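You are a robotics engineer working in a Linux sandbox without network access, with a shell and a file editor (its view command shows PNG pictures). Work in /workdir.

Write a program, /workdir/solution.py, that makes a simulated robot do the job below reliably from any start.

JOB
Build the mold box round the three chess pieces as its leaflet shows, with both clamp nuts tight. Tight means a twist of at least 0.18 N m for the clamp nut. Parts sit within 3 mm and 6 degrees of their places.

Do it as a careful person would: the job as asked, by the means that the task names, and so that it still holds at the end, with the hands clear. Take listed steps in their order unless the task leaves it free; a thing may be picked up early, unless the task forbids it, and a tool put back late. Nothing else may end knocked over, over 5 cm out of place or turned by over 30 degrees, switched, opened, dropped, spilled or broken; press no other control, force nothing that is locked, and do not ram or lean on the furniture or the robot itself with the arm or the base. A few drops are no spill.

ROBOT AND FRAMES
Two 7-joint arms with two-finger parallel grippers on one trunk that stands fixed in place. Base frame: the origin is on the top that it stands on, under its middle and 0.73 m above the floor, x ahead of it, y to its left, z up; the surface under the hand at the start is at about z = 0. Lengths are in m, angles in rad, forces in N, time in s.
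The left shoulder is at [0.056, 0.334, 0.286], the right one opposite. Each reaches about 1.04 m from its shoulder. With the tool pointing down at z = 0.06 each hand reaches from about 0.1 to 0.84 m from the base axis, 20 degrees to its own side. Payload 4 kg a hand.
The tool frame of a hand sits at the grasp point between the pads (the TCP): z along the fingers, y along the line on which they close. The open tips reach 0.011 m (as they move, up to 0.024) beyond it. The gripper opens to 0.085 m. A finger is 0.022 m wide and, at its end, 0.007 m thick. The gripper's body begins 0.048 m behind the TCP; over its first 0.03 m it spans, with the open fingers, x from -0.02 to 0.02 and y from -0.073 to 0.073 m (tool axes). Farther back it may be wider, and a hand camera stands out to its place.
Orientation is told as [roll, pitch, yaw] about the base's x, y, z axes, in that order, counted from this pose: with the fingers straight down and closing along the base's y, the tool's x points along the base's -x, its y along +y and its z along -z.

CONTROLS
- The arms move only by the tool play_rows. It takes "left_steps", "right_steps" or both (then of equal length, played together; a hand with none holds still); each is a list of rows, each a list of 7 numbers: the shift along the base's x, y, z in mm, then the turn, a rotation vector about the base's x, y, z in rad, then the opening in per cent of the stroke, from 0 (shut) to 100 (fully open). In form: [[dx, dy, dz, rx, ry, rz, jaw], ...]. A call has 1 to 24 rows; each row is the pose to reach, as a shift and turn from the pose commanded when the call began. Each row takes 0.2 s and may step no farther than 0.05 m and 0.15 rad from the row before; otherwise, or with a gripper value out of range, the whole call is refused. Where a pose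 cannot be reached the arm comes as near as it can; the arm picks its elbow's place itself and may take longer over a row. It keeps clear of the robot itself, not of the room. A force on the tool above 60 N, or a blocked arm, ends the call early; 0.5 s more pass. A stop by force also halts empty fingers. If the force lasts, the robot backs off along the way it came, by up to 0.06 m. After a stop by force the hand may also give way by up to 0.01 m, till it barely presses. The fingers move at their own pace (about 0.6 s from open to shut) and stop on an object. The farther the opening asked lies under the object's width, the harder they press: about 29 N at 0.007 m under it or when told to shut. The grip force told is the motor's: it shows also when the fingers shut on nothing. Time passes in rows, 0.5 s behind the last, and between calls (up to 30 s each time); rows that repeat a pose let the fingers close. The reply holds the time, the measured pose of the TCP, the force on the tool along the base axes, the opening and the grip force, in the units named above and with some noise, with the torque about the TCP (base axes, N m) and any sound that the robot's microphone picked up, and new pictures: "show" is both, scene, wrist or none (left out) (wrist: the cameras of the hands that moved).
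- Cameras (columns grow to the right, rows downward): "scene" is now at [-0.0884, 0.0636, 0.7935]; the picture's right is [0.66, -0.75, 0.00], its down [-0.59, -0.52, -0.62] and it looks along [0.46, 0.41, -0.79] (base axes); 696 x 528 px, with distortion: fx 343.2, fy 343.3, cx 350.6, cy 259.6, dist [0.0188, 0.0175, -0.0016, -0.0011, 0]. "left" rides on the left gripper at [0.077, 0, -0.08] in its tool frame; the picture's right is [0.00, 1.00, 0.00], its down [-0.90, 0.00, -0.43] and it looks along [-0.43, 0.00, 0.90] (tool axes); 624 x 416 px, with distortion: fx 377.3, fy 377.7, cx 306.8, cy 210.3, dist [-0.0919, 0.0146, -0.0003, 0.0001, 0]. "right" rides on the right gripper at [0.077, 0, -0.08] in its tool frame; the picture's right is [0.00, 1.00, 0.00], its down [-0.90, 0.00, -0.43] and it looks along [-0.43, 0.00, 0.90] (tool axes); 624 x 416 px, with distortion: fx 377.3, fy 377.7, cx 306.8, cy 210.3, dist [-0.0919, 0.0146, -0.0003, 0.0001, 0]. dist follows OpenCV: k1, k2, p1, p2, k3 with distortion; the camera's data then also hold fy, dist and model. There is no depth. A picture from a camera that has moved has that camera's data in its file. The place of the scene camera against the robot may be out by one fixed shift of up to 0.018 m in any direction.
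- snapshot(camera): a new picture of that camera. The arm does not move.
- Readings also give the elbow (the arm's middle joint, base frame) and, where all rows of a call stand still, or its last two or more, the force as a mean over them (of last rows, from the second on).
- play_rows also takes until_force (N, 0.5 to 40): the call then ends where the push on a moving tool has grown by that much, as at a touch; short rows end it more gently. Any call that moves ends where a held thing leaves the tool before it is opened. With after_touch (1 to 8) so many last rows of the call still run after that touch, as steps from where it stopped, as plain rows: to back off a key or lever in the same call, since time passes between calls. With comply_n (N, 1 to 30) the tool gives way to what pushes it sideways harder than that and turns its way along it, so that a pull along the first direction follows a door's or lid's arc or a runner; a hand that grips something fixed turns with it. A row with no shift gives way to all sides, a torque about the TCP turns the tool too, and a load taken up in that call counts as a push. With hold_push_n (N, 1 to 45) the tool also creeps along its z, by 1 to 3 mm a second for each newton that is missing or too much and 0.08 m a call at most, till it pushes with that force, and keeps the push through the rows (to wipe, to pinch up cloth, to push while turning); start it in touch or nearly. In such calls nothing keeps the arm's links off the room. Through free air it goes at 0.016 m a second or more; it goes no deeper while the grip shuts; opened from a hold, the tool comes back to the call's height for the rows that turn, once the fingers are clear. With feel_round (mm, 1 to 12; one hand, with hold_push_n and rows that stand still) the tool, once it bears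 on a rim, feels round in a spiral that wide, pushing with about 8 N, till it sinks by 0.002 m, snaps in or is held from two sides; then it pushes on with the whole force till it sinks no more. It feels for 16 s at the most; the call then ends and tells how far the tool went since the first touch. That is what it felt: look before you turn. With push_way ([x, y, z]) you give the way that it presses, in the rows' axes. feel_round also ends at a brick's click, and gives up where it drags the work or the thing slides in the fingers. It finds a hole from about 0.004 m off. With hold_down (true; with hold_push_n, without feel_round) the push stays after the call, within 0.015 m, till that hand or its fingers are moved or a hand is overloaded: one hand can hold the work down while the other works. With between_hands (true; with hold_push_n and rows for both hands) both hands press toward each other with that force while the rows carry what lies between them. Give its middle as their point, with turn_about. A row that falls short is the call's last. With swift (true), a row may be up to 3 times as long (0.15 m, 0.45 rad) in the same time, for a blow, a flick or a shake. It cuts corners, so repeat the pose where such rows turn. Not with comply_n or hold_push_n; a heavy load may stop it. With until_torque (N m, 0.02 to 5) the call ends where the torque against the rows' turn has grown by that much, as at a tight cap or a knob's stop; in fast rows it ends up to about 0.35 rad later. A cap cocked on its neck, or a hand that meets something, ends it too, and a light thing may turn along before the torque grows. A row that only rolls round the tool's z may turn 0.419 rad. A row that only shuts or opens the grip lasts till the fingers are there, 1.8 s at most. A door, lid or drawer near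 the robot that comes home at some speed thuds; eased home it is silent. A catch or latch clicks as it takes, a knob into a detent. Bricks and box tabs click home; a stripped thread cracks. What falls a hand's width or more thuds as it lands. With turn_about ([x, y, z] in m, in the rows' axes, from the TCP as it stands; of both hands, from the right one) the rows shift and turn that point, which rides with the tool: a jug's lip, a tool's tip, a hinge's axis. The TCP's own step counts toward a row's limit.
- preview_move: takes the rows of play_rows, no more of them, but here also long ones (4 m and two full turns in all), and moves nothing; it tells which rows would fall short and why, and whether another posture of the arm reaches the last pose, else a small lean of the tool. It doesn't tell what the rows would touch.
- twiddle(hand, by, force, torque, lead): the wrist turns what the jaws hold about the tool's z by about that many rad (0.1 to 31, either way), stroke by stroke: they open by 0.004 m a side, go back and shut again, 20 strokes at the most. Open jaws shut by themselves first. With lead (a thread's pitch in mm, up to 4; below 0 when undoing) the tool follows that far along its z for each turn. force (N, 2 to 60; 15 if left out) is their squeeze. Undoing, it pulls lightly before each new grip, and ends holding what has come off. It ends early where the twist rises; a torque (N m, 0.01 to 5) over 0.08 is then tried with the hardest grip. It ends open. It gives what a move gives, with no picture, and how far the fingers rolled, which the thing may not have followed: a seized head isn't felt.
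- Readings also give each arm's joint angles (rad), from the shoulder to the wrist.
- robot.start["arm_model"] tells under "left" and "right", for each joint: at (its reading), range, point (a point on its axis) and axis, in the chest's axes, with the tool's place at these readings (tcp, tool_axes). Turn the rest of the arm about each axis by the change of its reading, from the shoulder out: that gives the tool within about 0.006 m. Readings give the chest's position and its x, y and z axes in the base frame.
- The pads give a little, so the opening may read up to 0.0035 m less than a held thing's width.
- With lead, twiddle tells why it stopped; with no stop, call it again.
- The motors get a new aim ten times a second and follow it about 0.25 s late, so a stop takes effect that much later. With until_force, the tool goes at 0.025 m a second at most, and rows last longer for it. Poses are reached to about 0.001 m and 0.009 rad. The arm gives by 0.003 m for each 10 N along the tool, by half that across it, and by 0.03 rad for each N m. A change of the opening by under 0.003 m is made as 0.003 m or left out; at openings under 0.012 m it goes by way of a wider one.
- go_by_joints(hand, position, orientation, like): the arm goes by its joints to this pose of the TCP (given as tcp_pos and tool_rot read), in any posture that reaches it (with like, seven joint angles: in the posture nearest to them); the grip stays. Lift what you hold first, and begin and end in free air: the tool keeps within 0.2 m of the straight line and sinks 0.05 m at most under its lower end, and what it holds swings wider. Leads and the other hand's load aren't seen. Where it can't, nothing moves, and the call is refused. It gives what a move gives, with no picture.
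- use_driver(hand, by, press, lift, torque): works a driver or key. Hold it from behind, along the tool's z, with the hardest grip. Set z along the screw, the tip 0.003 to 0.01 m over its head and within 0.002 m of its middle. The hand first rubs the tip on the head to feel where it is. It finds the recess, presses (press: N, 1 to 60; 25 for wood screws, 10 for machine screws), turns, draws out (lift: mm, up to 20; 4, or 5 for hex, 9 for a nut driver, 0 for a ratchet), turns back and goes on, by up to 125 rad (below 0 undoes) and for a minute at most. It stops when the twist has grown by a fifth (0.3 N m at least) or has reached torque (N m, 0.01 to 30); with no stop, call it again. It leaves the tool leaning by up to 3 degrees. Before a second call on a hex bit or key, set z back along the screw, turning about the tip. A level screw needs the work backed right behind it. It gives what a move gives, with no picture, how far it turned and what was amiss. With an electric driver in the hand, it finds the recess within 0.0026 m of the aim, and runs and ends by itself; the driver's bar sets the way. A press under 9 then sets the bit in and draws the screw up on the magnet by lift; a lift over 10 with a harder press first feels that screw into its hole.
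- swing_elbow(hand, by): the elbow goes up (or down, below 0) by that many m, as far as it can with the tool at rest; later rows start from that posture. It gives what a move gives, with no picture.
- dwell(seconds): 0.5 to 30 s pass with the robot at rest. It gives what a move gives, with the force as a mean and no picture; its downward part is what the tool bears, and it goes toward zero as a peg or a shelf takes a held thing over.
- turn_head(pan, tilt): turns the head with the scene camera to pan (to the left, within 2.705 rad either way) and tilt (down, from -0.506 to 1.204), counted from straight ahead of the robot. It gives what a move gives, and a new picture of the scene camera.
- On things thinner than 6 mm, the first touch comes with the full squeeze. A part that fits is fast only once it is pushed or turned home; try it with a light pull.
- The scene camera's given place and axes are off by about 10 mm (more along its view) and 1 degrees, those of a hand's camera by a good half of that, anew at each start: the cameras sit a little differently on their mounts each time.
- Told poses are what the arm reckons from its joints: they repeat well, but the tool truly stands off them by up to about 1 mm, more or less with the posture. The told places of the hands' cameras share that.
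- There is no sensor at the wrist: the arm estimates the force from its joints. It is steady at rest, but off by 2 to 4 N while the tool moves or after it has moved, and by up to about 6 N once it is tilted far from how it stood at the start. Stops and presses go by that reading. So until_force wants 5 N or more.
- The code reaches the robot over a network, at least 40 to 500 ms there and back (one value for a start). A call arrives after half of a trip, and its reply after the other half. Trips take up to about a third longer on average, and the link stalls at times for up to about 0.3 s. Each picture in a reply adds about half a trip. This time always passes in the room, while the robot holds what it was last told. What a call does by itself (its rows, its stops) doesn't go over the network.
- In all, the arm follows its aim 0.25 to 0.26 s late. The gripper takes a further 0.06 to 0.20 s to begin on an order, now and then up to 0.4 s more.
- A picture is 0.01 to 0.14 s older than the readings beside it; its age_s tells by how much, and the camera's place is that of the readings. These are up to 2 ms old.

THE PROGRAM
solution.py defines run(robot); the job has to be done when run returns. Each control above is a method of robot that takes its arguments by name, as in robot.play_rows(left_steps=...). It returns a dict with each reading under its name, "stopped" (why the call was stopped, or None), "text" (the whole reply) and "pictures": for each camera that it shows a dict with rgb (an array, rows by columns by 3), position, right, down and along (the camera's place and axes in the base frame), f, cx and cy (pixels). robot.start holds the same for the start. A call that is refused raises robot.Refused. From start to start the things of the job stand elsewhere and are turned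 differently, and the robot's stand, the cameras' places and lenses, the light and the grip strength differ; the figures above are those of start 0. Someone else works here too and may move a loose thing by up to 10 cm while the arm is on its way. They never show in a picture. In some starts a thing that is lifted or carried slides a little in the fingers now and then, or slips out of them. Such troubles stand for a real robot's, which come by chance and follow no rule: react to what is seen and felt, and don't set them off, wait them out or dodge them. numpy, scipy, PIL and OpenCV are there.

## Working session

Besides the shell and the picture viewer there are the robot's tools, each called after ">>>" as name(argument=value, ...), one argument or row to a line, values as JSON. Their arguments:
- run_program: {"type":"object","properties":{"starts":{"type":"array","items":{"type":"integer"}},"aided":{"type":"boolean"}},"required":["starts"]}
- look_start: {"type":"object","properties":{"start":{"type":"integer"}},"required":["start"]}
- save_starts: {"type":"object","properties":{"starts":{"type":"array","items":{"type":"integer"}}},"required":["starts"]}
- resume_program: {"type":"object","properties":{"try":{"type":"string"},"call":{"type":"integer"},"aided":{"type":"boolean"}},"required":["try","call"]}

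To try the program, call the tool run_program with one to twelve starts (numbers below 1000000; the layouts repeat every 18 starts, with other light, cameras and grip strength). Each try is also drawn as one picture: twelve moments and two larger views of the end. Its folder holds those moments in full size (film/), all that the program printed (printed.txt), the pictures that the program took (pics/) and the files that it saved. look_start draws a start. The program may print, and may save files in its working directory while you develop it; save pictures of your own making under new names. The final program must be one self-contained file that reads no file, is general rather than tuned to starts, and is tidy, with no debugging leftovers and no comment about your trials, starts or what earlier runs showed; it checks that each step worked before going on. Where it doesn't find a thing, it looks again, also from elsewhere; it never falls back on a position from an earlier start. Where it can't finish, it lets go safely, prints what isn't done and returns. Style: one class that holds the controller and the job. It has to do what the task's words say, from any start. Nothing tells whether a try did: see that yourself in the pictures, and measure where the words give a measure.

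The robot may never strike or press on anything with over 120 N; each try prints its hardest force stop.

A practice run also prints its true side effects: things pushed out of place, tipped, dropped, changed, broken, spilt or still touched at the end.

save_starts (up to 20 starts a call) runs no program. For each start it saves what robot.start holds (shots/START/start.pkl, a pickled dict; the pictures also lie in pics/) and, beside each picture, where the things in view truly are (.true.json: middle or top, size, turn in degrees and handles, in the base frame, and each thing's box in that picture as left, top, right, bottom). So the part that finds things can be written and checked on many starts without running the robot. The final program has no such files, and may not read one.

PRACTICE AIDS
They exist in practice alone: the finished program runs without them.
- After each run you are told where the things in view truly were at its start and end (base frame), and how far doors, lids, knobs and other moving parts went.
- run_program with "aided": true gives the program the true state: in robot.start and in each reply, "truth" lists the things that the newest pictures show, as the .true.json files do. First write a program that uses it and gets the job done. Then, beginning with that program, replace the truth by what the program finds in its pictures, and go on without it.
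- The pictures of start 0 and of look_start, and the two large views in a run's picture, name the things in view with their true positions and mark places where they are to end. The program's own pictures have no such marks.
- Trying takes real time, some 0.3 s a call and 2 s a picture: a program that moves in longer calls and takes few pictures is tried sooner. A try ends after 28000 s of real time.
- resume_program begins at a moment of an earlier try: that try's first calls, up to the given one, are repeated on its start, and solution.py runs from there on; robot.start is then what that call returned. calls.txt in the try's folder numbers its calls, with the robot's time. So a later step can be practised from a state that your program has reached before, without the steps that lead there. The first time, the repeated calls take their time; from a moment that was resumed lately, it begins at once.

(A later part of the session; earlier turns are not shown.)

>>> run_program(
  starts=[1,2,3,4,5,15],
  aided=true,
)

```text
start 1: the program ran to its end; ended at 518 s after 172 calls; force stops 0; side effects: none; picture: runs/013_start1/film.png
truly, at the start (base frame, m): mold base middle [0.37, 0.43, 0.049], turned -90.0 degrees; resin rook middle [0.275, 0.191, 0.025], turned -145.0 degrees; resin bishop middle [0.268, 0.287, 0.028], turned 178.0 degrees; resin pawn middle [0.582, 0.168, 0.022], turned 27.0 degrees; corner post middle [0.101, 0.225, 0.035], turned 89.0 degrees; corner post middle [0.22, 0.238, 0.035], turned -94.0 degrees; corner post middle [0.411, 0.182, 0.035], turned 76.0 degrees; corner post middle [0.454, 0.501, 0.035], turned -99.0 degrees; long wall middle [0.375, 0.725, 0.035], turned 0.0 degrees; long wall middle [0.375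, 0.645, 0.035], turned 0.0 degrees; short wall middle [0.375, 0.685, 0.035], turned 0.0 degrees; short wall middle [0.375, 0.605, 0.035], turned 0.0 degrees; top frame middle [0.232, 0.446, 0.016], turned -90.0 degrees; clamp nut middle [0.144, 0.358, 0.007], turned -180.0 degrees; small thumb nut middle [0.321, -0.202, 0.084], turned -90.0 degrees; cracked grey wheel middle [0.26, -0.08, 0.005], turned -90.0 degrees
truly, at the end (base frame, m): mold base middle [0.37, 0.43, 0.049], turned -90.0 degrees; resin rook middle [0.37, 0.469, 0.036], turned -40.0 degrees; resin bishop middle [0.371, 0.428, 0.039], turned 133.0 degrees; resin pawn middle [0.582, 0.168, 0.022], turned 27.0 degrees; corner post middle [0.101, 0.225, 0.035], turned 89.0 degrees; corner post middle [0.22, 0.238, 0.035], turned -94.0 degrees; corner post middle [0.411, 0.182, 0.035], turned 76.0 degrees; corner post middle [0.454, 0.501, 0.035], turned -99.0 degrees; long wall middle [0.375, 0.725, 0.035], turned 0.0 degrees; long wall middle [0.375, 0.645, 0.035], turned 0.0 degrees; short wall middle [0.375, 0.685, 0.035], turned 0.0 degrees; short wall middle [0.375, 0.605, 0.035], turned 0.0 degrees; top frame middle [0.232, 0.446, 0.016], turned -90.0 degrees; clamp nut middle [0.144, 0.358, 0.007], turned -180.0 degrees; white insert carton middle [0.005, -0.715, 0.01], turned 4.0 degrees; brown flat box left front ear middle [0.171, -0.688, 0.002], turned to -0.0 degrees (shut 90.0, open 0.0)
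truly, parts that move: brown flat box left front ear turns from 90 (shut) to 0 (open) degrees: -0 at the start, -0 to -0 on the way, -0 at the end; brown flat box right front ear turns from 90 (shut) to 0 (open) degrees: -0 at the start, -0 to -0 on the way, -0 at the end; brown flat box inner wall turns from 90 (shut) to 0 (open) degrees: -0 at the start, -0 to -0 on the way, -0 at the end; brown flat box right side turns from 90 (shut) to 0 (open) degrees: 0 at the start, 0 to 0 on the way, 0 at the end; brown flat box front wall turns from 90 (shut) to 0 (open) degrees: -0 at the start, -0 to -0 on the way, -0 at the end; brown flat box wall top turns from 90 (shut) to 0 (open) degrees: -0 at the start, -0 to -0 on the way, -0 at the end
8  1.68]
[156 t464 c100 w542] measure pawn False [316.2 635.2   0. ] [-0. -0.  0.] err [-265.8  467.2    0.2] yaw -27 tilt 0
[156 t464 c103 w546] plan pawn (np.float64(2.96), ('left', np.float64(-0.17453292519943295), 12), array([0.316, 0.635]), array([0.039, 0.   ]))
[158 t472 c103 w551] travel left [0.318 0.635 0.156] [ 0.   -0.17  3.14] J [-0.59  0.48  0.26  1.78  0.01  1.01  0.82]
[159 t472 c104 w552] measure pawn False [316.2 635.2   0. ] [-0. -0.  0.] err [-265.8  467.2    0.2] yaw -27 tilt 0
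[159 t472 c107 w555] plan pawn (np.float64(3.03), ('left', np.float64(-0.3490658503988659), 0), array([0.316, 0.635]), array([0.039, 0.   ]))
[162 t486 c107 w564] travel left [0.312 0.635 0.156] [-0.   -0.35  0.  ] J [-0.99  0.32  0.17  2.11 -0.62  0.67 -1.51]
[163 t486 c108 w566] measure pawn False [316.2 635.2   0. ] [-0. -0.  0.] err [-265.8  467.2    0.2] yaw -27 tilt 0
[163 t486 c111 w572] plan pawn (np.float64(3.0), ('left', np.float64(0.17453292519943295), 0), array([0.316, 0.635]), array([0.039, 0.   ]))
[164 t493 c111 w575] travel left [0.318 0.635 0.156] [-0.    0.17 -0.  ] J [-0.49  0.49  0.41  1.79 -0.07  1.   -2.23]
[165 t493 c111 w576] measure pawn False [316.2 635.2   0. ] [-0. -0.  0.] err [-265.8  467.2    0.2] yaw -27 tilt 0
[165 t493 c114 w581] plan pawn (np.float64(3.06), ('left', np.float64(-0.17453292519943295), 0), array([0.316, 0.635]), array([0.039, 0.   ]))
[166 t498 c114 w584] travel left [0.314 0.635 0.156] [-0.   -0.17  0.  ] J [-0.76  0.35  0.3   2.01 -0.37  0.74 -1.84]
[167 t498 c115 w586] measure pawn False [316.2 635.2   0. ] [-0. -0.  0.] err [-265.8  467.2    0.2] yaw -27 tilt 0
[167 t498 c118 w590] plan pawn (np.float64(3.1), ('left', np.float64(-0.17453292519943295), 1), array([0.316, 0.635]), array([0.039, 0.   ]))
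[168 t505 c118 w594] travel left [0.314 0.635 0.156] [-0.   -0.17  0.26] J [-0.68  0.33  0.37  2.06 -0.39  0.69 -2.09]
[169 t505 c119 w596] measure pawn False [316.2 635.2   0. ] [-0. -0.  0.] err [-265.8  467.2    0.2] yaw -27 tilt 0
the pawn could not be made out
[171 t516 c119 w604] unwind left [-1.532  0.22   0.099  1.244 -0.024  1.679  0.026]
Not done: a pawn is not in place; a post is not in place; a post is not in place; a post is not in place; a post is not in place; a short wall is not in place; a short wall is not in place; a long wall is not in place; a long wall is not in place; a frame is not in place; a nut is not in place; a nut is not in place; the clamp nuts are not tight
[172 t518 c119 w605] end

start 2: the program ran to its end; ended at 1903 s after 694 calls; force stops 0; side effects: none; picture: runs/013_start2/film.png
truly, at the start (base frame, m): mold base middle [0.386, 0.055, 0.049], turned -85.0 degrees; resin rook middle [0.113, -0.13, 0.025], turned -29.0 degrees; resin bishop middle [0.081, 0.051, 0.028], turned -127.0 degrees; resin pawn middle [0.208, -0.18, 0.022], turned 164.0 degrees; corner post middle [0.414, -0.15, 0.035], turned -19.0 degrees; corner post middle [0.273, -0.048, 0.035], turned 110.0 degrees; corner post middle [0.139, 0.163, 0.035], turned 119.0 degrees; corner post middle [0.592, -0.175, 0.035], turned -37.0 degrees; long wall middle [0.375, 0.425, 0.035], turned 0.0 degrees; long wall middle [0.375, 0.345, 0.035], turned 0.0 degrees; short wall middle [0.375, 0.385, 0.035], turned 0.0 degrees; short wall middle [0.375, 0.305, 0.035], turned 0.0 degrees; top frame middle [0.23, 0.13, 0.016], turned -90.0 degrees; clamp nut middle [0.212, 0.29, 0.007], turned -160.0 degrees; clamp nut middle [0.361,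 0.221, 0.007], turned -129.0 degrees; leaflet middle [0.577, 0.104, 0.133], turned -86.0 degrees
truly, at the end (base frame, m): mold base middle [0.386, 0.055, 0.049], turned -85.0 degrees; resin rook middle [0.383, 0.093, 0.036], turned 7.0 degrees; resin bishop middle [0.387, 0.053, 0.039], turned -167.0 degrees; resin pawn middle [0.39, 0.016, 0.033], turned 168.0 degrees; corner post middle [0.429, -0.009, 0.043], turned 95.0 degrees; corner post middle [0.357, -0.016, 0.043], turned 5.0 degrees; corner post middle [0.344, 0.12, 0.043], turned -84.0 degrees; corner post middle [0.416, 0.126, 0.043], turned -175.0 degrees; long wall middle [0.423, 0.059, 0.047], turned -85.0 degrees; long wall middle [0.351, 0.052, 0.047], turned -85.0 degrees; short wall middle [0.392, -0.012, 0.047], turned 6.0 degrees; short wall middle [0.38, 0.123, 0.047], turned 5.0 degrees; top frame middle [0.386, 0.055, 0.082], turned -85.0 degrees; clamp nut middle [0.395, -0.046, 0.099], turned 177.0 degrees; clamp nut middle [0.377, 0.157, 0.099], turned -168.0 degrees; leaflet middle [0.577, 0.104, 0.133], turned -86.0 degrees
86.1  54.6  -0.5] [ -0.1   0.1 -84.6] 0.83 399 0.48 err [ 0.2 -0.5 -1. ] yaw 0 tilt 0
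[676 t1868 c121 w1630] filled [('clamp nut', array([101. ,  -0.5,  99. ]), 0, [0.092, 0.106]), ('clamp nut', array([-168. ,   -9.4,    7. ]), 0, [0.0, 0.014])]
[676 t1868 c124 w1633] plan nut (np.float64(1.48), ('right', np.float64(0.0), 17), array([0.362, 0.22 ]), array([-0.102,  0.   ]))
[677 t1873 c124 w1636] travel right [0.362 0.22  0.141] [-0.    0.   -1.83] J [ 1.04  0.9  -0.08  0.99  0.07  1.26  0.2 ]
[678 t1873 c124 w1637] measure nut True [360.3 220.   -1.6] [-0. -0.  0.] err [-0.7 -1.  -1.6] yaw 129 tilt 0
[678 t1873 c126 w1639] plan nut (np.float64(1.45), ('right', np.float64(0.0), 17), array([0.36, 0.22]), array([-0.102,  0.   ]))
[681 t1882 c126 w1644]   shows nut True [0.3 0.3 0.6] err [-0.4 -0.7 -1. ] yaw 129 tilt 0
[684 t1889 c126 w1649] picked nut width 0.0259 grip [-0.4 -0.5 29. ] [-179.9   -0.1   75.1]
[685 t1891 c126 w1650] travel right [0.377 0.156 0.141] [ 0. -0. -2.] J [ 0.98  0.78 -0.04  1.24  0.03  1.12  0.13]
[686 t1891 c127 w1652]   base [386.5  54.5  -0. ] [ -0.2   0.  -84.5] 0.97 236 0.2 err [ 0.6 -0.5 -0.5] yaw 0 tilt 0
[686 t1891 c127 w1652]   grip [ 0.  -0.4 27.9] [179.9  -0.2  75.1] 1.0 145 0.13 w 0.0259 err [0.  0.1 0.1] yaw 130 tilt 0
[688 t1894 c127 w1654]   base [386.6  54.7   0. ] [ -0.2   0.  -84.5] 0.97 241 0.21 err [ 0.7 -0.3 -0.5] yaw 1 tilt 0
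[688 t1894 c127 w1654]   grip [ 0.2 -0.4 28.1] [179.9  -0.2  75.1] 1.0 145 0.13 w 0.0259 err [-0.2  0.3 -0.1] yaw 129 tilt 0
[690 t1898 c127 w1658] inserted nut None [-2.2, 0.1, 0.4]
[694 t1903 c128 w1665]   base [386.   54.6  -0.1] [ -0.2   0.  -84.7] 0.9 384 0.46 err [ 0.2 -0.4 -0.6] yaw 0 tilt 0
[694 t1903 c128 w1665] filled [('clamp nut', array([101.1,  -0.3,  99. ]), 0, [0.092, 0.106]), ('clamp nut', array([-102.7,    0.5,   99. ]), 0, [0.092, 0.106])]
Traceback (most recent call last):
  File "solution.py", line 1776, in run
    try: _S.job.run()
         ~~~~~~~~~~^^
  File "solution.py", line 1654, in run
    while self.advance():
          ~~~~~~~~~~~~^^
  File "solution.py", line 1717, in new
    t = _time.process_time(); r = old(self, *a, **k); _S.cpu += _time.process_time() - _time.process_time()
                                  ~~~^^^^^^^^^^^^^^^
  File "solution.py", line 1642, in advance
    self.clamp()
    ~~~~~~~~~~^^
  File "solution.py", line 1798, in _clamp
    def _clamp(self): raise _End()
                      ^^^^^^^^^^^^
<run_path>._End
[694 t1903 c128 w1665] end

start 3: the program ran to its end; ended at 504 s after 223 calls; force stops 0; side effects: none; picture: runs/013_start3/film.png
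truly, at the start (base frame, m): mold base middle [0.32, 0.48, 0.049], turned -90.0 degrees; resin rook middle [0.391, 0.312, 0.025], turned -74.0 degrees; resin bishop middle [0.304, 0.273, 0.028], turned 173.0 degrees; resin pawn middle [0.413, 0.442, 0.022], turned 102.0 degrees; corner post middle [0.149, 0.317, 0.035], turned 170.0 degrees; corner post middle [0.216, 0.278, 0.035], turned -18.0 degrees; corner post middle [0.379, 0.2, 0.035], turned 121.0 degrees; corner post middle [0.209, 0.21, 0.035], turned -155.0 degrees; long wall middle [0.325, 0.775, 0.035], turned 0.0 degrees; long wall middle [0.325, 0.695, 0.035], turned 0.0 degrees; short wall middle [0.325, 0.735, 0.035], turned 0.0 degrees; short wall middle [0.325, 0.655, 0.035], turned 0.0 degrees; top frame middle [0.18, 0.48, 0.016], turned -90.0 degrees; clamp nut middle [0.075, 0.684, 0.007], turned -97.0 degrees; clamp nut middle [0.126, 0.689, 0.007], turned -17.0 degrees; small thumb nut middle [0.271, -0.152, 0.084], turned -90.0 degrees
truly, at the end (base frame, m): mold base middle [0.32, 0.48, 0.049], turned -90.0 degrees; resin pawn middle [0.32, 0.442, 0.033], turned 42.0 degrees; corner post middle [0.356, 0.412, 0.043], turned 90.0 degrees; corner post middle [0.284, 0.412, 0.043], turned 0.0 degrees; long wall middle [0.325, 0.775, 0.035], turned 0.0 degrees; long wall middle [0.325, 0.695, 0.035], turned 0.0 degrees; short wall middle [0.315, 0.735, 0.042], turned -1.0 degrees; short wall middle [0.325, 0.655, 0.035], turned 0.0 degrees; top frame middle [0.18, 0.48, 0.016], turned -90.0 degrees; clamp nut middle [0.075, 0.684, 0.007], turned -97.0 degrees; clamp nut middle [0.126, 0.689, 0.007], turned -17.0 degrees; leaflet middle [0.543, 0.502, 0.133], turned -89.0 degrees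; brown flat box left front ear middle [0.121, -0.638, 0.002], turned to -0.0 degrees (shut 90.0, open 0.0); white insert carton middle [-0.045, -0.665, 0.01], turned 4.0 degrees; brown flat box inner wall middle [0.063, -0.75, 0.002], turned to -0.0 degrees (shut 90.0, open 0.0); brown flat box wall top middle [0.092, -0.75, 0.002], turned to -0.0 degrees (shut 90.0, open 0.0)
truly, parts that move: brown flat box left front ear turns from 90 (shut) to 0 (open) degrees: -0 at the start, -0 to -0 on the way, -0 at the end; brown flat box inner wall turns from 90 (shut) to 0 (open) degrees: -0 at the start, -0 to -0 on the way, -0 at the end; brown flat box wall top turns from 90 (shut) to 0 (open) degrees: -0 at the start, -0 to -0 on the way, -0 at the end; brown flat box front wall turns from 90 (shut) to 0 (open) degrees: -0 at the start, -0 to -0 on the way, -0 at the end; brown flat box right front ear turns from 90 (shut) to 0 (open) degrees: -0 at the start, -0 to -0 on the way, -0 at the end
 0
[211 t480 c56 w596] plan short wall (np.float64(1.5), ('left', np.float64(0.0), 0), array([0.327, 0.734]), array([-0.068,  0.   ]))
[214 t486 c56 w600]   shows short wall True [0. 0. 0.] err [ 1.5 -1.  -0. ] yaw -1 tilt 0
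[217 t490 c56 w606]    stopped play_rows stopped in row 11 (left hand): the held thing left the tool; the commanded pose is now the measured one [0.3265, 0.734, 0.185] [-1.4, 0.3, -0.8] 0.0
[217 t492 c56 w606] SLIP short wall [0.327 0.734 0.   ]
[218 t496 c57 w610] travel left [0.334 0.685 0.261] [ 0.    0.31 -1.42] J [-0.46  0.26  0.35  1.78  0.19  0.94 -1.02]
[219 t496 c57 w610] [('short wall', [0.315, 0.735, 0.042], 70, [0.003, 0.081]), ('short wall', [0.325, 0.655, 0.035], 0, [0.004, 0.066])]
[220 t500 c57 w614] travel left [0.278 0.746 0.181] [0.   0.31 2.9 ] J [-1.43  0.5  -0.21  1.69 -0.25  0.95  1.64]
[221 t500 c57 w615] [('short wall', [0.315, 0.735, 0.042], 70, [0.003, 0.081]), ('short wall', [0.325, 0.655, 0.035], 0, [0.004, 0.066])]
[222 t504 c57 w617] travel left [0.319 0.783 0.181] [0.   0.31 1.72] J [-1.33  0.84 -0.4   1.1   0.1   1.49  2.41]
[223 t504 c57 w618] [('short wall', [0.315, 0.735, 0.042], 70, [0.003, 0.081]), ('short wall', [0.325, 0.655, 0.035], 0, [0.004, 0.066])]
Traceback (most recent call last):
  File "solution.py", line 1776, in run
    try: _S.job.run()
         ~~~~~~~~~~^^
  File "solution.py", line 1654, in run
    while self.advance():
          ~~~~~~~~~~~~^^
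  File "solution.py", line 1717, in new
    t = _time.process_time(); r = old(self, *a, **k); _S.cpu += _time.process_time() - _time.process_time()
                                  ~~~^^^^^^^^^^^^^^^
  File "solution.py", line 1640, in advance
    self.fill([seat for seat in free if seat.kind == free[0].kind])
    ~~~~~~~~~^^^^^^^^^^^^^^^^^^^^^^^^^^^^^^^^^^^^^^^^^^^^^^^^^^^^^^
  File "solution.py", line 1717, in new
    t = _time.process_time(); r = old(self, *a, **k); _S.cpu += _time.process_time() - _time.process_time()
                                  ~~~^^^^^^^^^^^^^^^
  File "solution.py", line 1598, in fill
    self.pick(plan)
    ~~~~~~~~~^^^^^^
  File "solution.py", line 1717, in new
    t = _time.process_time(); r = old(self, *a, **k); _S.cpu += _time.process_time() - _time.process_time()
                                  ~~~^^^^^^^^^^^^^^^
  File "solution.py", line 1447, in pick
    self.check_load(hand)
    ~~~~~~~~~~~~~~~^^^^^^
  File "solution.py", line 1792, in _check
    raise _End()
<run_path>._End
[223 t504 c57 w618] end

start 4: the program ran to its end; ended at 838 s after 394 calls; force stops 0; side effects: none; picture: runs/013_start4/film.png
truly, at the start (base frame, m): mold base middle [0.322, 0.574, 0.049], turned -78.0 degrees; resin rook middle [0.274, 0.333, 0.025], turned -89.0 degrees; resin bishop middle [0.42, 0.373, 0.028], turned -156.0 degrees; resin pawn middle [0.413, 0.275, 0.022], turned -173.0 degrees; corner post middle [0.129, 0.435, 0.035], turned 177.0 degrees; corner post middle [0.188, 0.348, 0.035], turned 1.0 degrees; corner post middle [0.349, 0.331, 0.035], turned 101.0 degrees; corner post middle [0.357, 0.399, 0.035], turned 46.0 degrees; long wall middle [0.325, 0.875, 0.035], turned 0.0 degrees; long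 wall middle [0.325, 0.795, 0.035], turned 0.0 degrees; short wall middle [0.325, 0.835, 0.035], turned 0.0 degrees; short wall middle [0.325, 0.755, 0.035], turned 0.0 degrees; top frame middle [0.18, 0.58, 0.016], turned -90.0 degrees; clamp nut middle [0.138, 0.822, 0.007], turned -147.0 degrees; clamp nut middle [0.091, 0.598, 0.007], turned 137.0 degrees; small thumb nut middle [0.271, -0.052, 0.084], turned -90.0 degrees
truly, at the end (base frame, m): mold base middle [0.32, 0.57, 0.049], turned -79.0 degrees; corner post middle [0.298, 0.497, 0.043], turned 11.0 degrees; corner post middle [0.272, 0.631, 0.043], turned -79.0 degrees; corner post middle [0.343, 0.644, 0.043], turned -169.0 degrees; long wall middle [0.285, 0.565, 0.047], turned -79.0 degrees; short wall middle [0.307, 0.638, 0.047], turned 10.0 degrees; top frame middle [0.321, 0.57, 0.082], turned -79.0 degrees; clamp nut middle [0.339, 0.47, 0.099], turned 90.0 degrees; leaflet middle [0.545, 0.676, 0.133], turned -89.0 degrees; brown flat box inner wall middle [0.063, -0.65, 0.002], turned to -0.0 degrees (shut 90.0, open 0.0); brown flat box wall top middle [0.092, -0.65, 0.002], turned to -0.0 degrees (shut 90.0, open 0.0); white insert carton middle [-0.045, -0.565, 0.01], turned 4.0 degrees; teal pulley middle [-0.045, -0.65, 0.01], turned 180.0 degrees; brown flat box front wall middle [0.121, -0.65, 0.002], turned to -0.0 degrees (shut 90.0, open 0.0); brown flat box left front ear middle [0.121, -0.538, 0.002], turned to -0.0 degrees (shut 90.0, open 0.0); cracked grey wheel middle [0.21, 0.07, 0.005], turned -90.0 degrees
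truly, parts that move: brown flat box inner wall turns from 90 (shut) to 0 (open) degrees: -0 at the start, -0 to -0 on the way, -0 at the end; brown flat box wall top turns from 90 (shut) to 0 (open) degrees: -0 at the start, -0 to -0 on the way, -0 at the end; brown flat box front wall turns from 90 (shut) to 0 (open) degrees: -0 at the start, -0 to -0 on the way, -0 at the end; brown flat box right front ear turns from 90 (shut) to 0 (open) degrees: -0 at the start, -0 to -0 on the way, -0 at the end; brown flat box right side turns from 90 (shut) to 0 (open) degrees: 0 at the start, 0 to 0 on the way, 0 at the end; brown flat box left front ear turns from 90 (shut) to 0 (open) degrees: -0 at the start, -0 to -0 on the way, -0 at the end
80 w974] travel left [0.36  0.541 0.261] [ 0.    0.3  -0.64] J [-0.21  0.29  0.25  1.73  0.21  1.28 -2.13]
[370 t796 c80 w975] scan [0.32 0.57 0.  ]
[373 t806 c80 w981] travel left [0.08  0.6   0.261] [0.   0.3  2.51] J [ 0.41 -0.2   2.05  1.96 -0.06  1.28  2.29]
[374 t806 c81 w982] scan [0.12 0.57 0.  ]
[374 t806 c81 w982] sought nut
[374 t806 c82 w984] plan nut (np.float64(1.99), ('left', np.float64(0.0), 12), array([0.091, 0.599]), array([0.102, 0.   ]))
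[376 t811 c82 w987] travel left [0.091 0.599 0.141] [ 0.   -0.   -3.14] J [ 0.97 -0.23  2.41  2.32  0.24  0.67  1.25]
[377 t811 c82 w987] measure nut True [ 91.3 598.9  -0.2] [ 0. -0. -0.] err [ 0.3  0.9 -0.2] yaw -137 tilt 0
[377 t811 c84 w989] plan nut (np.float64(2.01), ('left', np.float64(0.0), 12), array([0.091, 0.599]), array([0.102, 0.   ]))
[380 t818 c84 w994]   shows nut True [ 0.  -0.  -0.1] err [ 0.3  0.8 -0.2] yaw -137 tilt 0
[383 t824 c84 w1000] picked nut width 0.026 grip [ 0.   0.1 28.6] [179.9  -0.1   0.3]
[385 t829 c84 w1005] travel left [0.338 0.47  0.141] [-0.    0.    2.81] J [ 2.02 -0.33  2.43  2.2   0.32  0.72  0.52]
[386 t829 c84 w1006]   base [321.  570.9  -0.6] [ -0.3   0.2 -79.4] 0.91 361 0.39 err [ 1.3  0.9 -1.1] yaw -0 tilt 0
[386 t829 c84 w1006]   grip [-0.  -0.4 28.7] [179.9  -0.1   0.3] 0.88 147 0.35 w 0.026 err [ 0.6  0.5 -0.4] yaw -138 tilt 0
[388 t830 c84 w1009]   base [320.8 571.   -0.5] [ -0.3   0.2 -79.4] 0.93 361 0.37 err [ 1.1  0.8 -1. ] yaw -0 tilt 0
[388 t830 c84 w1009]   grip [ 0.1 -0.3 28.5] [179.9  -0.1   0.3] 0.93 145 0.3 w 0.026 err [ 0.6  0.6 -0.4] yaw -138 tilt 0
[390 t834 c84 w1014] inserted nut None [-0.5, -1.5, 3.1]
[394 t838 c85 w1022]   base [321.7 571.3  -0.3] [  0.1   0.3 -79.6] 0.94 254 0.31 err [ 1.7  1.  -0.8] yaw -1 tilt 0
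[394 t838 c85 w1022] filled [('clamp nut', array([102.8,  -1.3,  99. ]), 0, [0.092, 0.106])]
Traceback (most recent call last):
  File "solution.py", line 1776, in run
    try: _S.job.run()
         ~~~~~~~~~~^^
  File "solution.py", line 1654, in run
    while self.advance():
          ~~~~~~~~~~~~^^
  File "solution.py", line 1717, in new
    t = _time.process_time(); r = old(self, *a, **k); _S.cpu += _time.process_time() - _time.process_time()
                                  ~~~^^^^^^^^^^^^^^^
  File "solution.py", line 1642, in advance
    self.clamp()
    ~~~~~~~~~~^^
  File "solution.py", line 1798, in _clamp
    def _clamp(self): raise _End()
                      ^^^^^^^^^^^^
<run_path>._End
[394 t838 c85 w1022] end

start 5: the program ran to its end; ended at 861 s after 363 calls; force stops 0; side effects: none; picture: runs/013_start5/film.png
truly, at the start (base frame, m): mold base middle [0.373, 0.052, 0.049], turned -105.0 degrees; resin rook middle [0.437, -0.29, 0.025], turned 94.0 degrees; resin bishop middle [0.359, -0.188, 0.028], turned -122.0 degrees; resin pawn middle [0.232, -0.243, 0.022], turned -52.0 degrees; corner post middle [0.279, -0.209, 0.035], turned -24.0 degrees; corner post middle [0.259, -0.105, 0.035], turned 97.0 degrees; corner post middle [0.49, -0.201, 0.035], turned -134.0 degrees; corner post middle [0.251, -0.147, 0.035], turned 60.0 degrees; long wall middle [0.375, 0.325, 0.035], turned 0.0 degrees; long wall middle [0.375, 0.245, 0.035], turned 0.0 degrees; short wall middle [0.375, 0.285, 0.035], turned 0.0 degrees; short wall middle [0.375, 0.205, 0.035], turned 0.0 degrees; top frame middle [0.184, 0.054, 0.016], turned -97.0 degrees; clamp nut middle [0.213, 0.243, 0.007], turned 29.0 degrees; clamp nut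 middle [0.185, 0.326, 0.007], turned 1.0 degrees; leaflet middle [0.582, 0.063, 0.133], turned -94.0 degrees
truly, at the end (base frame, m): mold base middle [0.375, 0.051, 0.049], turned -105.0 degrees; resin rook middle [0.385, 0.089, 0.036], turned 132.0 degrees; resin bishop middle [0.374, 0.05, 0.039], turned -48.0 degrees; resin pawn middle [0.364, 0.014, 0.033], turned -37.0 degrees; corner post middle [0.323, -0.005, 0.043], turned -15.0 degrees; corner post middle [0.392, -0.023, 0.043], turned 74.0 degrees; corner post middle [0.428, 0.108, 0.043], turned 165.0 degrees; corner post middle [0.358, 0.127, 0.043], turned -106.0 degrees; long wall middle [0.411, 0.042, 0.047], turned -105.0 degrees; long wall middle [0.34, 0.061, 0.047], turned -105.0 degrees; short wall middle [0.393, 0.117, 0.047], turned -15.0 degrees; top frame middle [0.375, 0.052, 0.082], turned -105.0 degrees; clamp nut middle [0.348, -0.047, 0.099], turned 31.0 degrees; clamp nut middle [0.185, 0.326, 0.007], turned 1.0 degrees
rray([ 0.1, -0.4, 82. ]), 0, [0.078, 0.086])]
[332 t782 c67 w940] plan nut (np.float64(1.55), ('right', np.float64(0.0), 9), array([0.214, 0.243]), array([0.102, 0.   ]))
[334 t796 c67 w949] unwind left [-1.538  0.222  0.094  1.243 -0.024  1.679  0.026]
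[338 t808 c67 w956] travel right [0.214 0.243 0.141] [-0.    0.    2.36] J [ 1.17  0.83 -0.29  1.16  0.23  1.18 -2.24]
[339 t808 c68 w957] measure nut True [212.4 244.1  -0.5] [-0. -0. -0.] err [-0.6  1.1 -0.5] yaw -29 tilt 0
[339 t808 c69 w959] plan nut (np.float64(1.1), ('right', np.float64(0.0), 9), array([0.212, 0.244]), array([0.102, 0.   ]))
[342 t816 c69 w965]   shows nut True [-0.4  0.1 -0.3] err [-1.1  1.1 -0.8] yaw -29 tilt 0
[345 t823 c69 w972] picked nut width 0.0255 grip [-0.2  0.6 28.5] [179.8   0.4 -45.2]
[346 t827 c69 w977] travel right [ 0.35  -0.046  0.141] [ 0.   -0.01  2.35] J [ 0.55  0.46 -0.3   1.88  0.17  0.82 -1.73]
[347 t827 c70 w978]   base [374.3  52.4   0.2] [   0.1   -0.2 -105.4] 0.88 353 0.44 err [-0.8  1.5 -0.3] yaw -0 tilt 0
[347 t827 c70 w978]   grip [-0.   0.3 27.8] [179.9   0.3 -45.2] 0.93 165 0.28 w 0.0255 err [-1.3  0.3  0.3] yaw -29 tilt 0
[349 t829 c70 w981]   base [374.2  52.5  -0. ] [   0.2   -0.2 -105.4] 0.89 351 0.41 err [-0.9  1.7 -0.5] yaw -0 tilt 0
[349 t829 c70 w981]   grip [-0.1  0.3 27.7] [179.9   0.3 -45.2] 0.97 159 0.21 w 0.0255 err [-0.9  1.1 -0.4] yaw -29 tilt 0
[351 t833 c70 w987] inserted nut None [-1.1, -2.2, 3.4]
[355 t838 c70 w996]   base [374.   52.5  -0.5] [   0.1   -0.  -105.3] 0.92 378 0.36 err [-1.1  1.5 -1. ] yaw -0 tilt 0
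[355 t838 c70 w996] filled [('clamp nut', array([102.8,   1.1,  99. ]), 0, [0.092, 0.106]), ('clamp nut', array([-214.1, -254.4,    7. ]), 0, [0.0, 0.014])]
[355 t838 c71 w998] plan nut (np.float64(2.3), ('right', np.float64(0.0), 18), array([0.184, 0.327]), array([-0.102,  0.   ]))
[357 t853 c71 w1005] travel right [0.184 0.327 0.141] [ 0.   -0.   -1.57] J [ 1.27  1.05 -0.38  0.71  0.33  1.42  0.05]
[358 t853 c72 w1007] measure nut True [184.5 326.4  -0.5] [-0. -0. -0.] err [-0.5  0.4 -0.5] yaw -1 tilt 0
[358 t853 c73 w1009] plan nut (np.float64(2.2), ('right', np.float64(0.0), 18), array([0.184, 0.326]), array([-0.102,  0.   ]))
[361 t858 c73 w1013]   shows nut True [-0.  -0.1 -0.1] err [-0.6  0.3 -0.5] yaw -1 tilt 0
the fingers did not get round the nut
[363 t861 c74 w1015] unwind right [ 1.267  1.056 -0.38   0.724  0.333  1.403  0.054]
Not done: a nut is not in place; the clamp nuts are not tight
[363 t861 c74 w1015] end

start 15: the program ran to its end; ended at 230 s after 85 calls; force stops 0; side effects: none; picture: runs/013_start15/film.png
truly, at the start (base frame, m): mold base middle [0.43, -0.07, 0.049], turned -180.0 degrees; resin rook middle [0.296, 0.16, 0.025], turned -38.0 degrees; resin bishop middle [0.155, -0.286, 0.028], turned -101.0 degrees; resin pawn middle [0.234, 0.012, 0.022], turned -138.0 degrees; corner post middle [0.531, 0.175, 0.035], turned -96.0 degrees; corner post middle [0.137, -0.025, 0.035], turned 81.0 degrees; corner post middle [0.214, 0.071, 0.035], turned 89.0 degrees; corner post middle [0.218, -0.135, 0.035], turned 86.0 degrees; long wall middle [0.725, -0.075, 0.035], turned -90.0 degrees; long wall middle [0.645, -0.075, 0.035], turned -90.0 degrees; short wall middle [0.685, -0.075, 0.035], turned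 -90.0 degrees; short wall middle [0.605, -0.075, 0.035], turned -90.0 degrees; top frame middle [0.447, 0.07, 0.016], turned -179.0 degrees; clamp nut middle [0.632, 0.201, 0.007], turned -87.0 degrees; clamp nut middle [0.487, -0.16, 0.007], turned -112.0 degrees; leaflet middle [0.424, -0.295, 0.133], turned 179.0 degrees
truly, at the end (base frame, m): mold base middle [0.43, -0.07, 0.049], turned -180.0 degrees; resin rook middle [0.469, -0.07, 0.036], turned -99.0 degrees; resin bishop middle [0.155, -0.286, 0.028], turned -101.0 degrees; resin pawn middle [0.234, 0.012, 0.022], turned -138.0 degrees; corner post middle [0.531, 0.175, 0.035], turned -96.0 degrees; corner post middle [0.137, -0.025, 0.035], turned 81.0 degrees; corner post middle [0.214, 0.071, 0.035], turned 89.0 degrees; corner post middle [0.218, -0.135, 0.035], turned 86.0 degrees; long wall middle [0.725, -0.075, 0.035], turned -90.0 degrees; long wall middle [0.645, -0.075, 0.035], turned -90.0 degrees; short wall middle [0.685, -0.075, 0.035], turned -90.0 degrees; short wall middle [0.605, -0.075, 0.035], turned -90.0 degrees; top frame middle [0.447, 0.07, 0.016], turned -179.0 degrees; clamp nut middle [0.632, 0.201, 0.007], turned -87.0 degrees; clamp nut middle [0.487, -0.16, 0.007], turned -112.0 degrees
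36. ]), 0, [0.011, 0.06])]
[ 67 t174 c18 w188] plan bishop None
[ 67 t174 c19 w189] plan bishop (np.float64(0.62), ('right', np.float64(0.0), 18), array([0.297, 0.16 ]), array([0.002, 0.   ]))
[ 67 t174 c20 w190] plan bishop None
there is no way to take the bishop
[ 68 t181 c20 w195] travel right [ 0.391 -0.04   0.201] [0.   0.3  2.51] J [ 1.15  0.42  0.3   1.76  0.22  0.97 -1.63]
[ 69 t181 c21 w196]   base [430.8 -69.1  -0.1] [  0.   -0.  179.7] 1.0 440 0.25 err [ 0.8  0.9 -0.6] yaw -0 tilt 0
[ 69 t181 c21 w196] inspected
[ 70 t186 c21 w201] travel right [ 0.419 -0.117  0.261] [ 0.    0.31 -1.81] J [ 0.08  0.2  -0.32  1.85 -0.22  0.92  1.05]
[ 71 t186 c21 w202] scan [ 0.431 -0.069  0.   ]
[ 73 t192 c21 w207] travel right [ 0.279 -0.081  0.261] [ 0.    0.31 -0.24] J [ 0.35  0.27 -0.36  1.77 -0.16  1.31  2.25]
[ 74 t192 c22 w209] scan [ 0.231 -0.069  0.   ]
[ 74 t192 c22 w209] sought bishop
[ 74 t192 c23 w210] plan bishop None
[ 74 t192 c24 w212] plan bishop (np.float64(0.65), ('right', np.float64(0.0), 23), array([0.297, 0.16 ]), array([0.002, 0.   ]))
[ 74 t192 c25 w213] plan bishop None
there is no way to take the bishop
[ 75 t199 c25 w218] travel right [ 0.456 -0.111  0.201] [-0.    0.3  -1.03] J [ 0.22  0.49 -0.12  1.62 -0.27  1.11  1.92]
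[ 76 t199 c25 w219]   base [431.5 -68.8  -0.1] [  0.    0.  179.8] 0.99 447 0.29 err [ 1.5  1.3 -0.6] yaw -0 tilt 0
[ 76 t199 c25 w219] inspected
[ 78 t206 c25 w225] travel right [ 0.383 -0.057  0.261] [0.   0.31 2.9 ] J [ 1.4   0.25  0.62  1.82  0.15  0.97 -1.12]
[ 79 t206 c26 w226] scan [ 0.431 -0.069  0.   ]
[ 81 t214 c26 w232] travel right [ 0.28  -0.081  0.261] [ 0.    0.31 -0.24] J [ 0.92  0.25  0.36  1.79 -0.31  1.35  2.44]
[ 82 t214 c26 w233] scan [ 0.231 -0.069  0.   ]
[ 82 t214 c26 w233] sought bishop
[ 82 t214 c27 w234] plan bishop None
[ 82 t214 c29 w236] plan bishop (np.float64(0.65), ('right', np.float64(0.0), 23), array([0.297, 0.16 ]), array([0.002, 0.   ]))
[ 82 t214 c29 w236] plan bishop None
there is no way to take the bishop
[ 84 t228 c29 w248] unwind right [-1.56   0.223  0.068  1.239 -0.017  1.682  0.028]
Not done: a bishop is not in place; a pawn is not in place; a post is not in place; a post is not in place; a post is not in place; a post is not in place; a short wall is not in place; a short wall is not in place; a long wall is not in place; a long wall is not in place; a frame is not in place; a nut is not in place; a nut is not in place; the clamp nuts are not tight
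[ 85 t229 c29 w249] end
```

```bash
cd /workdir; for s in 1 2 3 4 5 15; do echo "== $s"; head -1 runs/013_start$s/printed.txt; tail -1 runs/013_start$s/printed.txt; grep -n "^[a-zA-Z]\|SOUND\|stopped\|feel\|False$" runs/013_start$s/printed.txt | grep -v Traceback | cut -c1-260 | head -30; done
```

```text
== 1
wall 21:54:18
[172 t518 c119 w605] end
1:wall 21:54:18
108:the pawn could not be made out
136:the pawn could not be made out
164:the pawn could not be made out
166:Not done: a pawn is not in place; a post is not in place; a post is not in place; a post is not in place; a post is not in place; a short wall is not in place; a short wall is not in place; a long wall is not in place; a long wall is not in place; a frame 
== 2
wall 21:53:55
[694 t1903 c128 w1665] end
1:wall 21:53:55
104:the right hand found no way
151:go_by_joints was refused: it found no way there; nothing moved
188:no bishop was found
244:go_by_joints was refused: it found no way there; nothing moved
281:no bishop was found
324:[480 t1437 c93 w1194]    stopped play_rows stopped in row 4 (left hand): the force on the tool changed by as much as was asked; the commanded pose now lies on the row's line, as far along as the tool got [0.3897, 0.0158, 0.0548] [1.6, -1.3, 0.4] 0.0175
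== 3
wall 21:53:57
[223 t504 c57 w618] end
1:wall 21:53:57
194:[217 t490 c56 w606]    stopped play_rows stopped in row 11 (left hand): the held thing left the tool; the commanded pose is now the measured one [0.3265, 0.734, 0.185] [-1.4, 0.3, -0.8] 0.0
== 4
wall 21:53:58
[394 t838 c85 w1022] end
1:wall 21:53:58
268:[313 t676 c70 w797]    stopped play_rows stopped in row 23 (left hand): the force on the tool changed by as much as was asked; the commanded pose now lies on the row's line, as far along as the tool got [0.287, 0.5653, 0.0889] [-0.6, -0.5, 2.4] 0.0047
283:[331 t712 c74 w834]    stopped play_rows stopped in row 9 (left hand): the force on the tool changed by as much as was asked; the commanded pose now lies on the row's line, as far along as the tool got [0.2857, 0.5709, 0.1057] [0.3, -2.6, 2.0] 0.0161
284:[332 t714 c74 w883]    feel l went since the first touch: [0.0007, -0.0005, -0.0003] | chest position: [0.0, 0.0, 0.2857] | chest axes: [[1.0, 0.0, 0.0001], [0.0, 1.0, 0.0001], [-0.0001, -0.0001, 1.0]] | head pan, tilt: [-0.75, 0.998]
285:[333 t731 c74 w886]    stopped play_rows stopped in row 3 (left hand): the force on the tool changed by as much as was asked; the commanded pose now lies on the row's line, as far along as the tool got [0.2869, 0.5703, 0.1052] [-2.7, 2.0, 0.8] 0.0161
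294:[345 t747 c76 w910]    stopped play_rows stopped in row 9 (left hand): the force on the tool changed by as much as was asked; the commanded pose now lies on the row's line, as far along as the tool got [0.2836, 0.5697, 0.104] [-1.6, -1.1, 3.5] 0.0161
295:[346 t749 c76 w928]    feel 0.0, 0.0], [0.0, 1.0, 0.0], [0.0, 0.0, 1.0]] | head pan, tilt: [-0.75, 0.998] | stopped in row 2 (left hand): it sank and bears again, or is held from two sides; the commanded pose is now the measured one
296:[346 t749 c76 w928]    stopped play_rows stopped in row 2 (left hand): it sank and bears again, or is held from two sides; the commanded pose is now the measured one [0.2806, 0.5693, 0.0953] [-0.3, -0.5, 2.7] 0.0161
== 5
wall 21:54:19
[363 t861 c74 w1015] end
1:wall 21:54:19
66:[ 72 t190 c19 w196]    stopped play_rows stopped in row 3 (right hand): the force on the tool changed by as much as was asked; the commanded pose now lies on the row's line, as far along as the tool got [0.3841, 0.0898, 0.0756] [-0.4, -0.8, 2.1] 0.027
67:[ 73 t192 c19 w231]    feel ht tool went since the first touch: [-0.0008, -0.0012, -0.0005] | chest position: [-0.0, 0.0, 0.2858] | chest axes: [[1.0, 0.0, 0.0001], [0.0, 1.0, 0.0], [-0.0001, 0.0, 1.0]] | head pan, tilt: [-0.749, 1.0]
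68:[ 74 t209 c19 w234]    stopped play_rows stopped in row 3 (right hand): the force on the tool changed by as much as was asked; the commanded pose now lies on the row's line, as far along as the tool got [0.3836, 0.0889, 0.0749] [-0.3, 0.7, 0.3] 0.027
73:[ 80 t219 c20 w250]    stopped play_rows stopped in row 4 (right hand): the force on the tool changed by as much as was asked; the commanded pose now lies on the row's line, as far along as the tool got [0.3846, 0.0903, 0.075] [0.1, 0.9, 0.3] 0.027
74:[ 81 t221 c20 w283]    feel ight tool went since the first touch: [0.0002, 0.0007, -0.0004] | chest position: [-0.0, 0.0, 0.2858] | chest axes: [[1.0, 0.0, 0.0001], [0.0, 1.0, 0.0], [-0.0001, 0.0, 1.0]] | head pan, tilt: [-0.749, 1.0]
75:[ 82 t238 c20 w286]    stopped play_rows stopped in row 3 (right hand): the force on the tool changed by as much as was asked; the commanded pose now lies on the row's line, as far along as the tool got [0.3848, 0.0911, 0.0744] [-0.7, 0.9, 0.6] 0.027
80:[ 88 t248 c20 w304]    stopped play_rows stopped in row 3 (right hand): the force on the tool changed by as much as was asked; the commanded pose now lies on the row's line, as far along as the tool got [0.3848, 0.0912, 0.0745] [-0.4, 0.3, -1.6] 0.027
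81:[ 89 t250 c20 w338]    feel ght tool went since the first touch: [0.0006, -0.0001, -0.0008] | chest position: [-0.0, 0.0, 0.2858] | chest axes: [[1.0, 0.0, 0.0001], [0.0, 1.0, 0.0], [-0.0001, 0.0, 1.0]] | head pan, tilt: [-0.749, 1.0]
82:[ 90 t267 c20 w341]    stopped play_rows stopped in row 3 (right hand): the force on the tool changed by as much as was asked; the commanded pose now lies on the row's line, as far along as the tool got [0.3856, 0.0892, 0.0739] [-2.5, 1.0, -0.5] 0.027
83:the rook did not go into its seat
86:[ 95 t280 c20 w363]    stopped play_rows stopped in row 8 (right hand): the force on the tool changed by as much as was asked; the commanded pose now lies on the row's line, as far along as the tool got [0.4367, -0.2921, 0.0629] [-1.5, 0.9, 1.4] 0.027
110:the bishop is not where it was
296:the fingers did not get round the nut
298:Not done: a nut is not in place; the clamp nuts are not tight
== 15
wall 21:53:57
[ 85 t229 c29 w249] end
1:wall 21:53:57
65:there is no way to take the bishop
77:there is no way to take the bishop
89:there is no way to take the bishop
91:Not done: a bishop is not in place; a pawn is not in place; a post is not in place; a post is not in place; a post is not in place; a post is not in place; a short wall is not in place; a short wall is not in place; a long wall is not in place; a long wall 
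```

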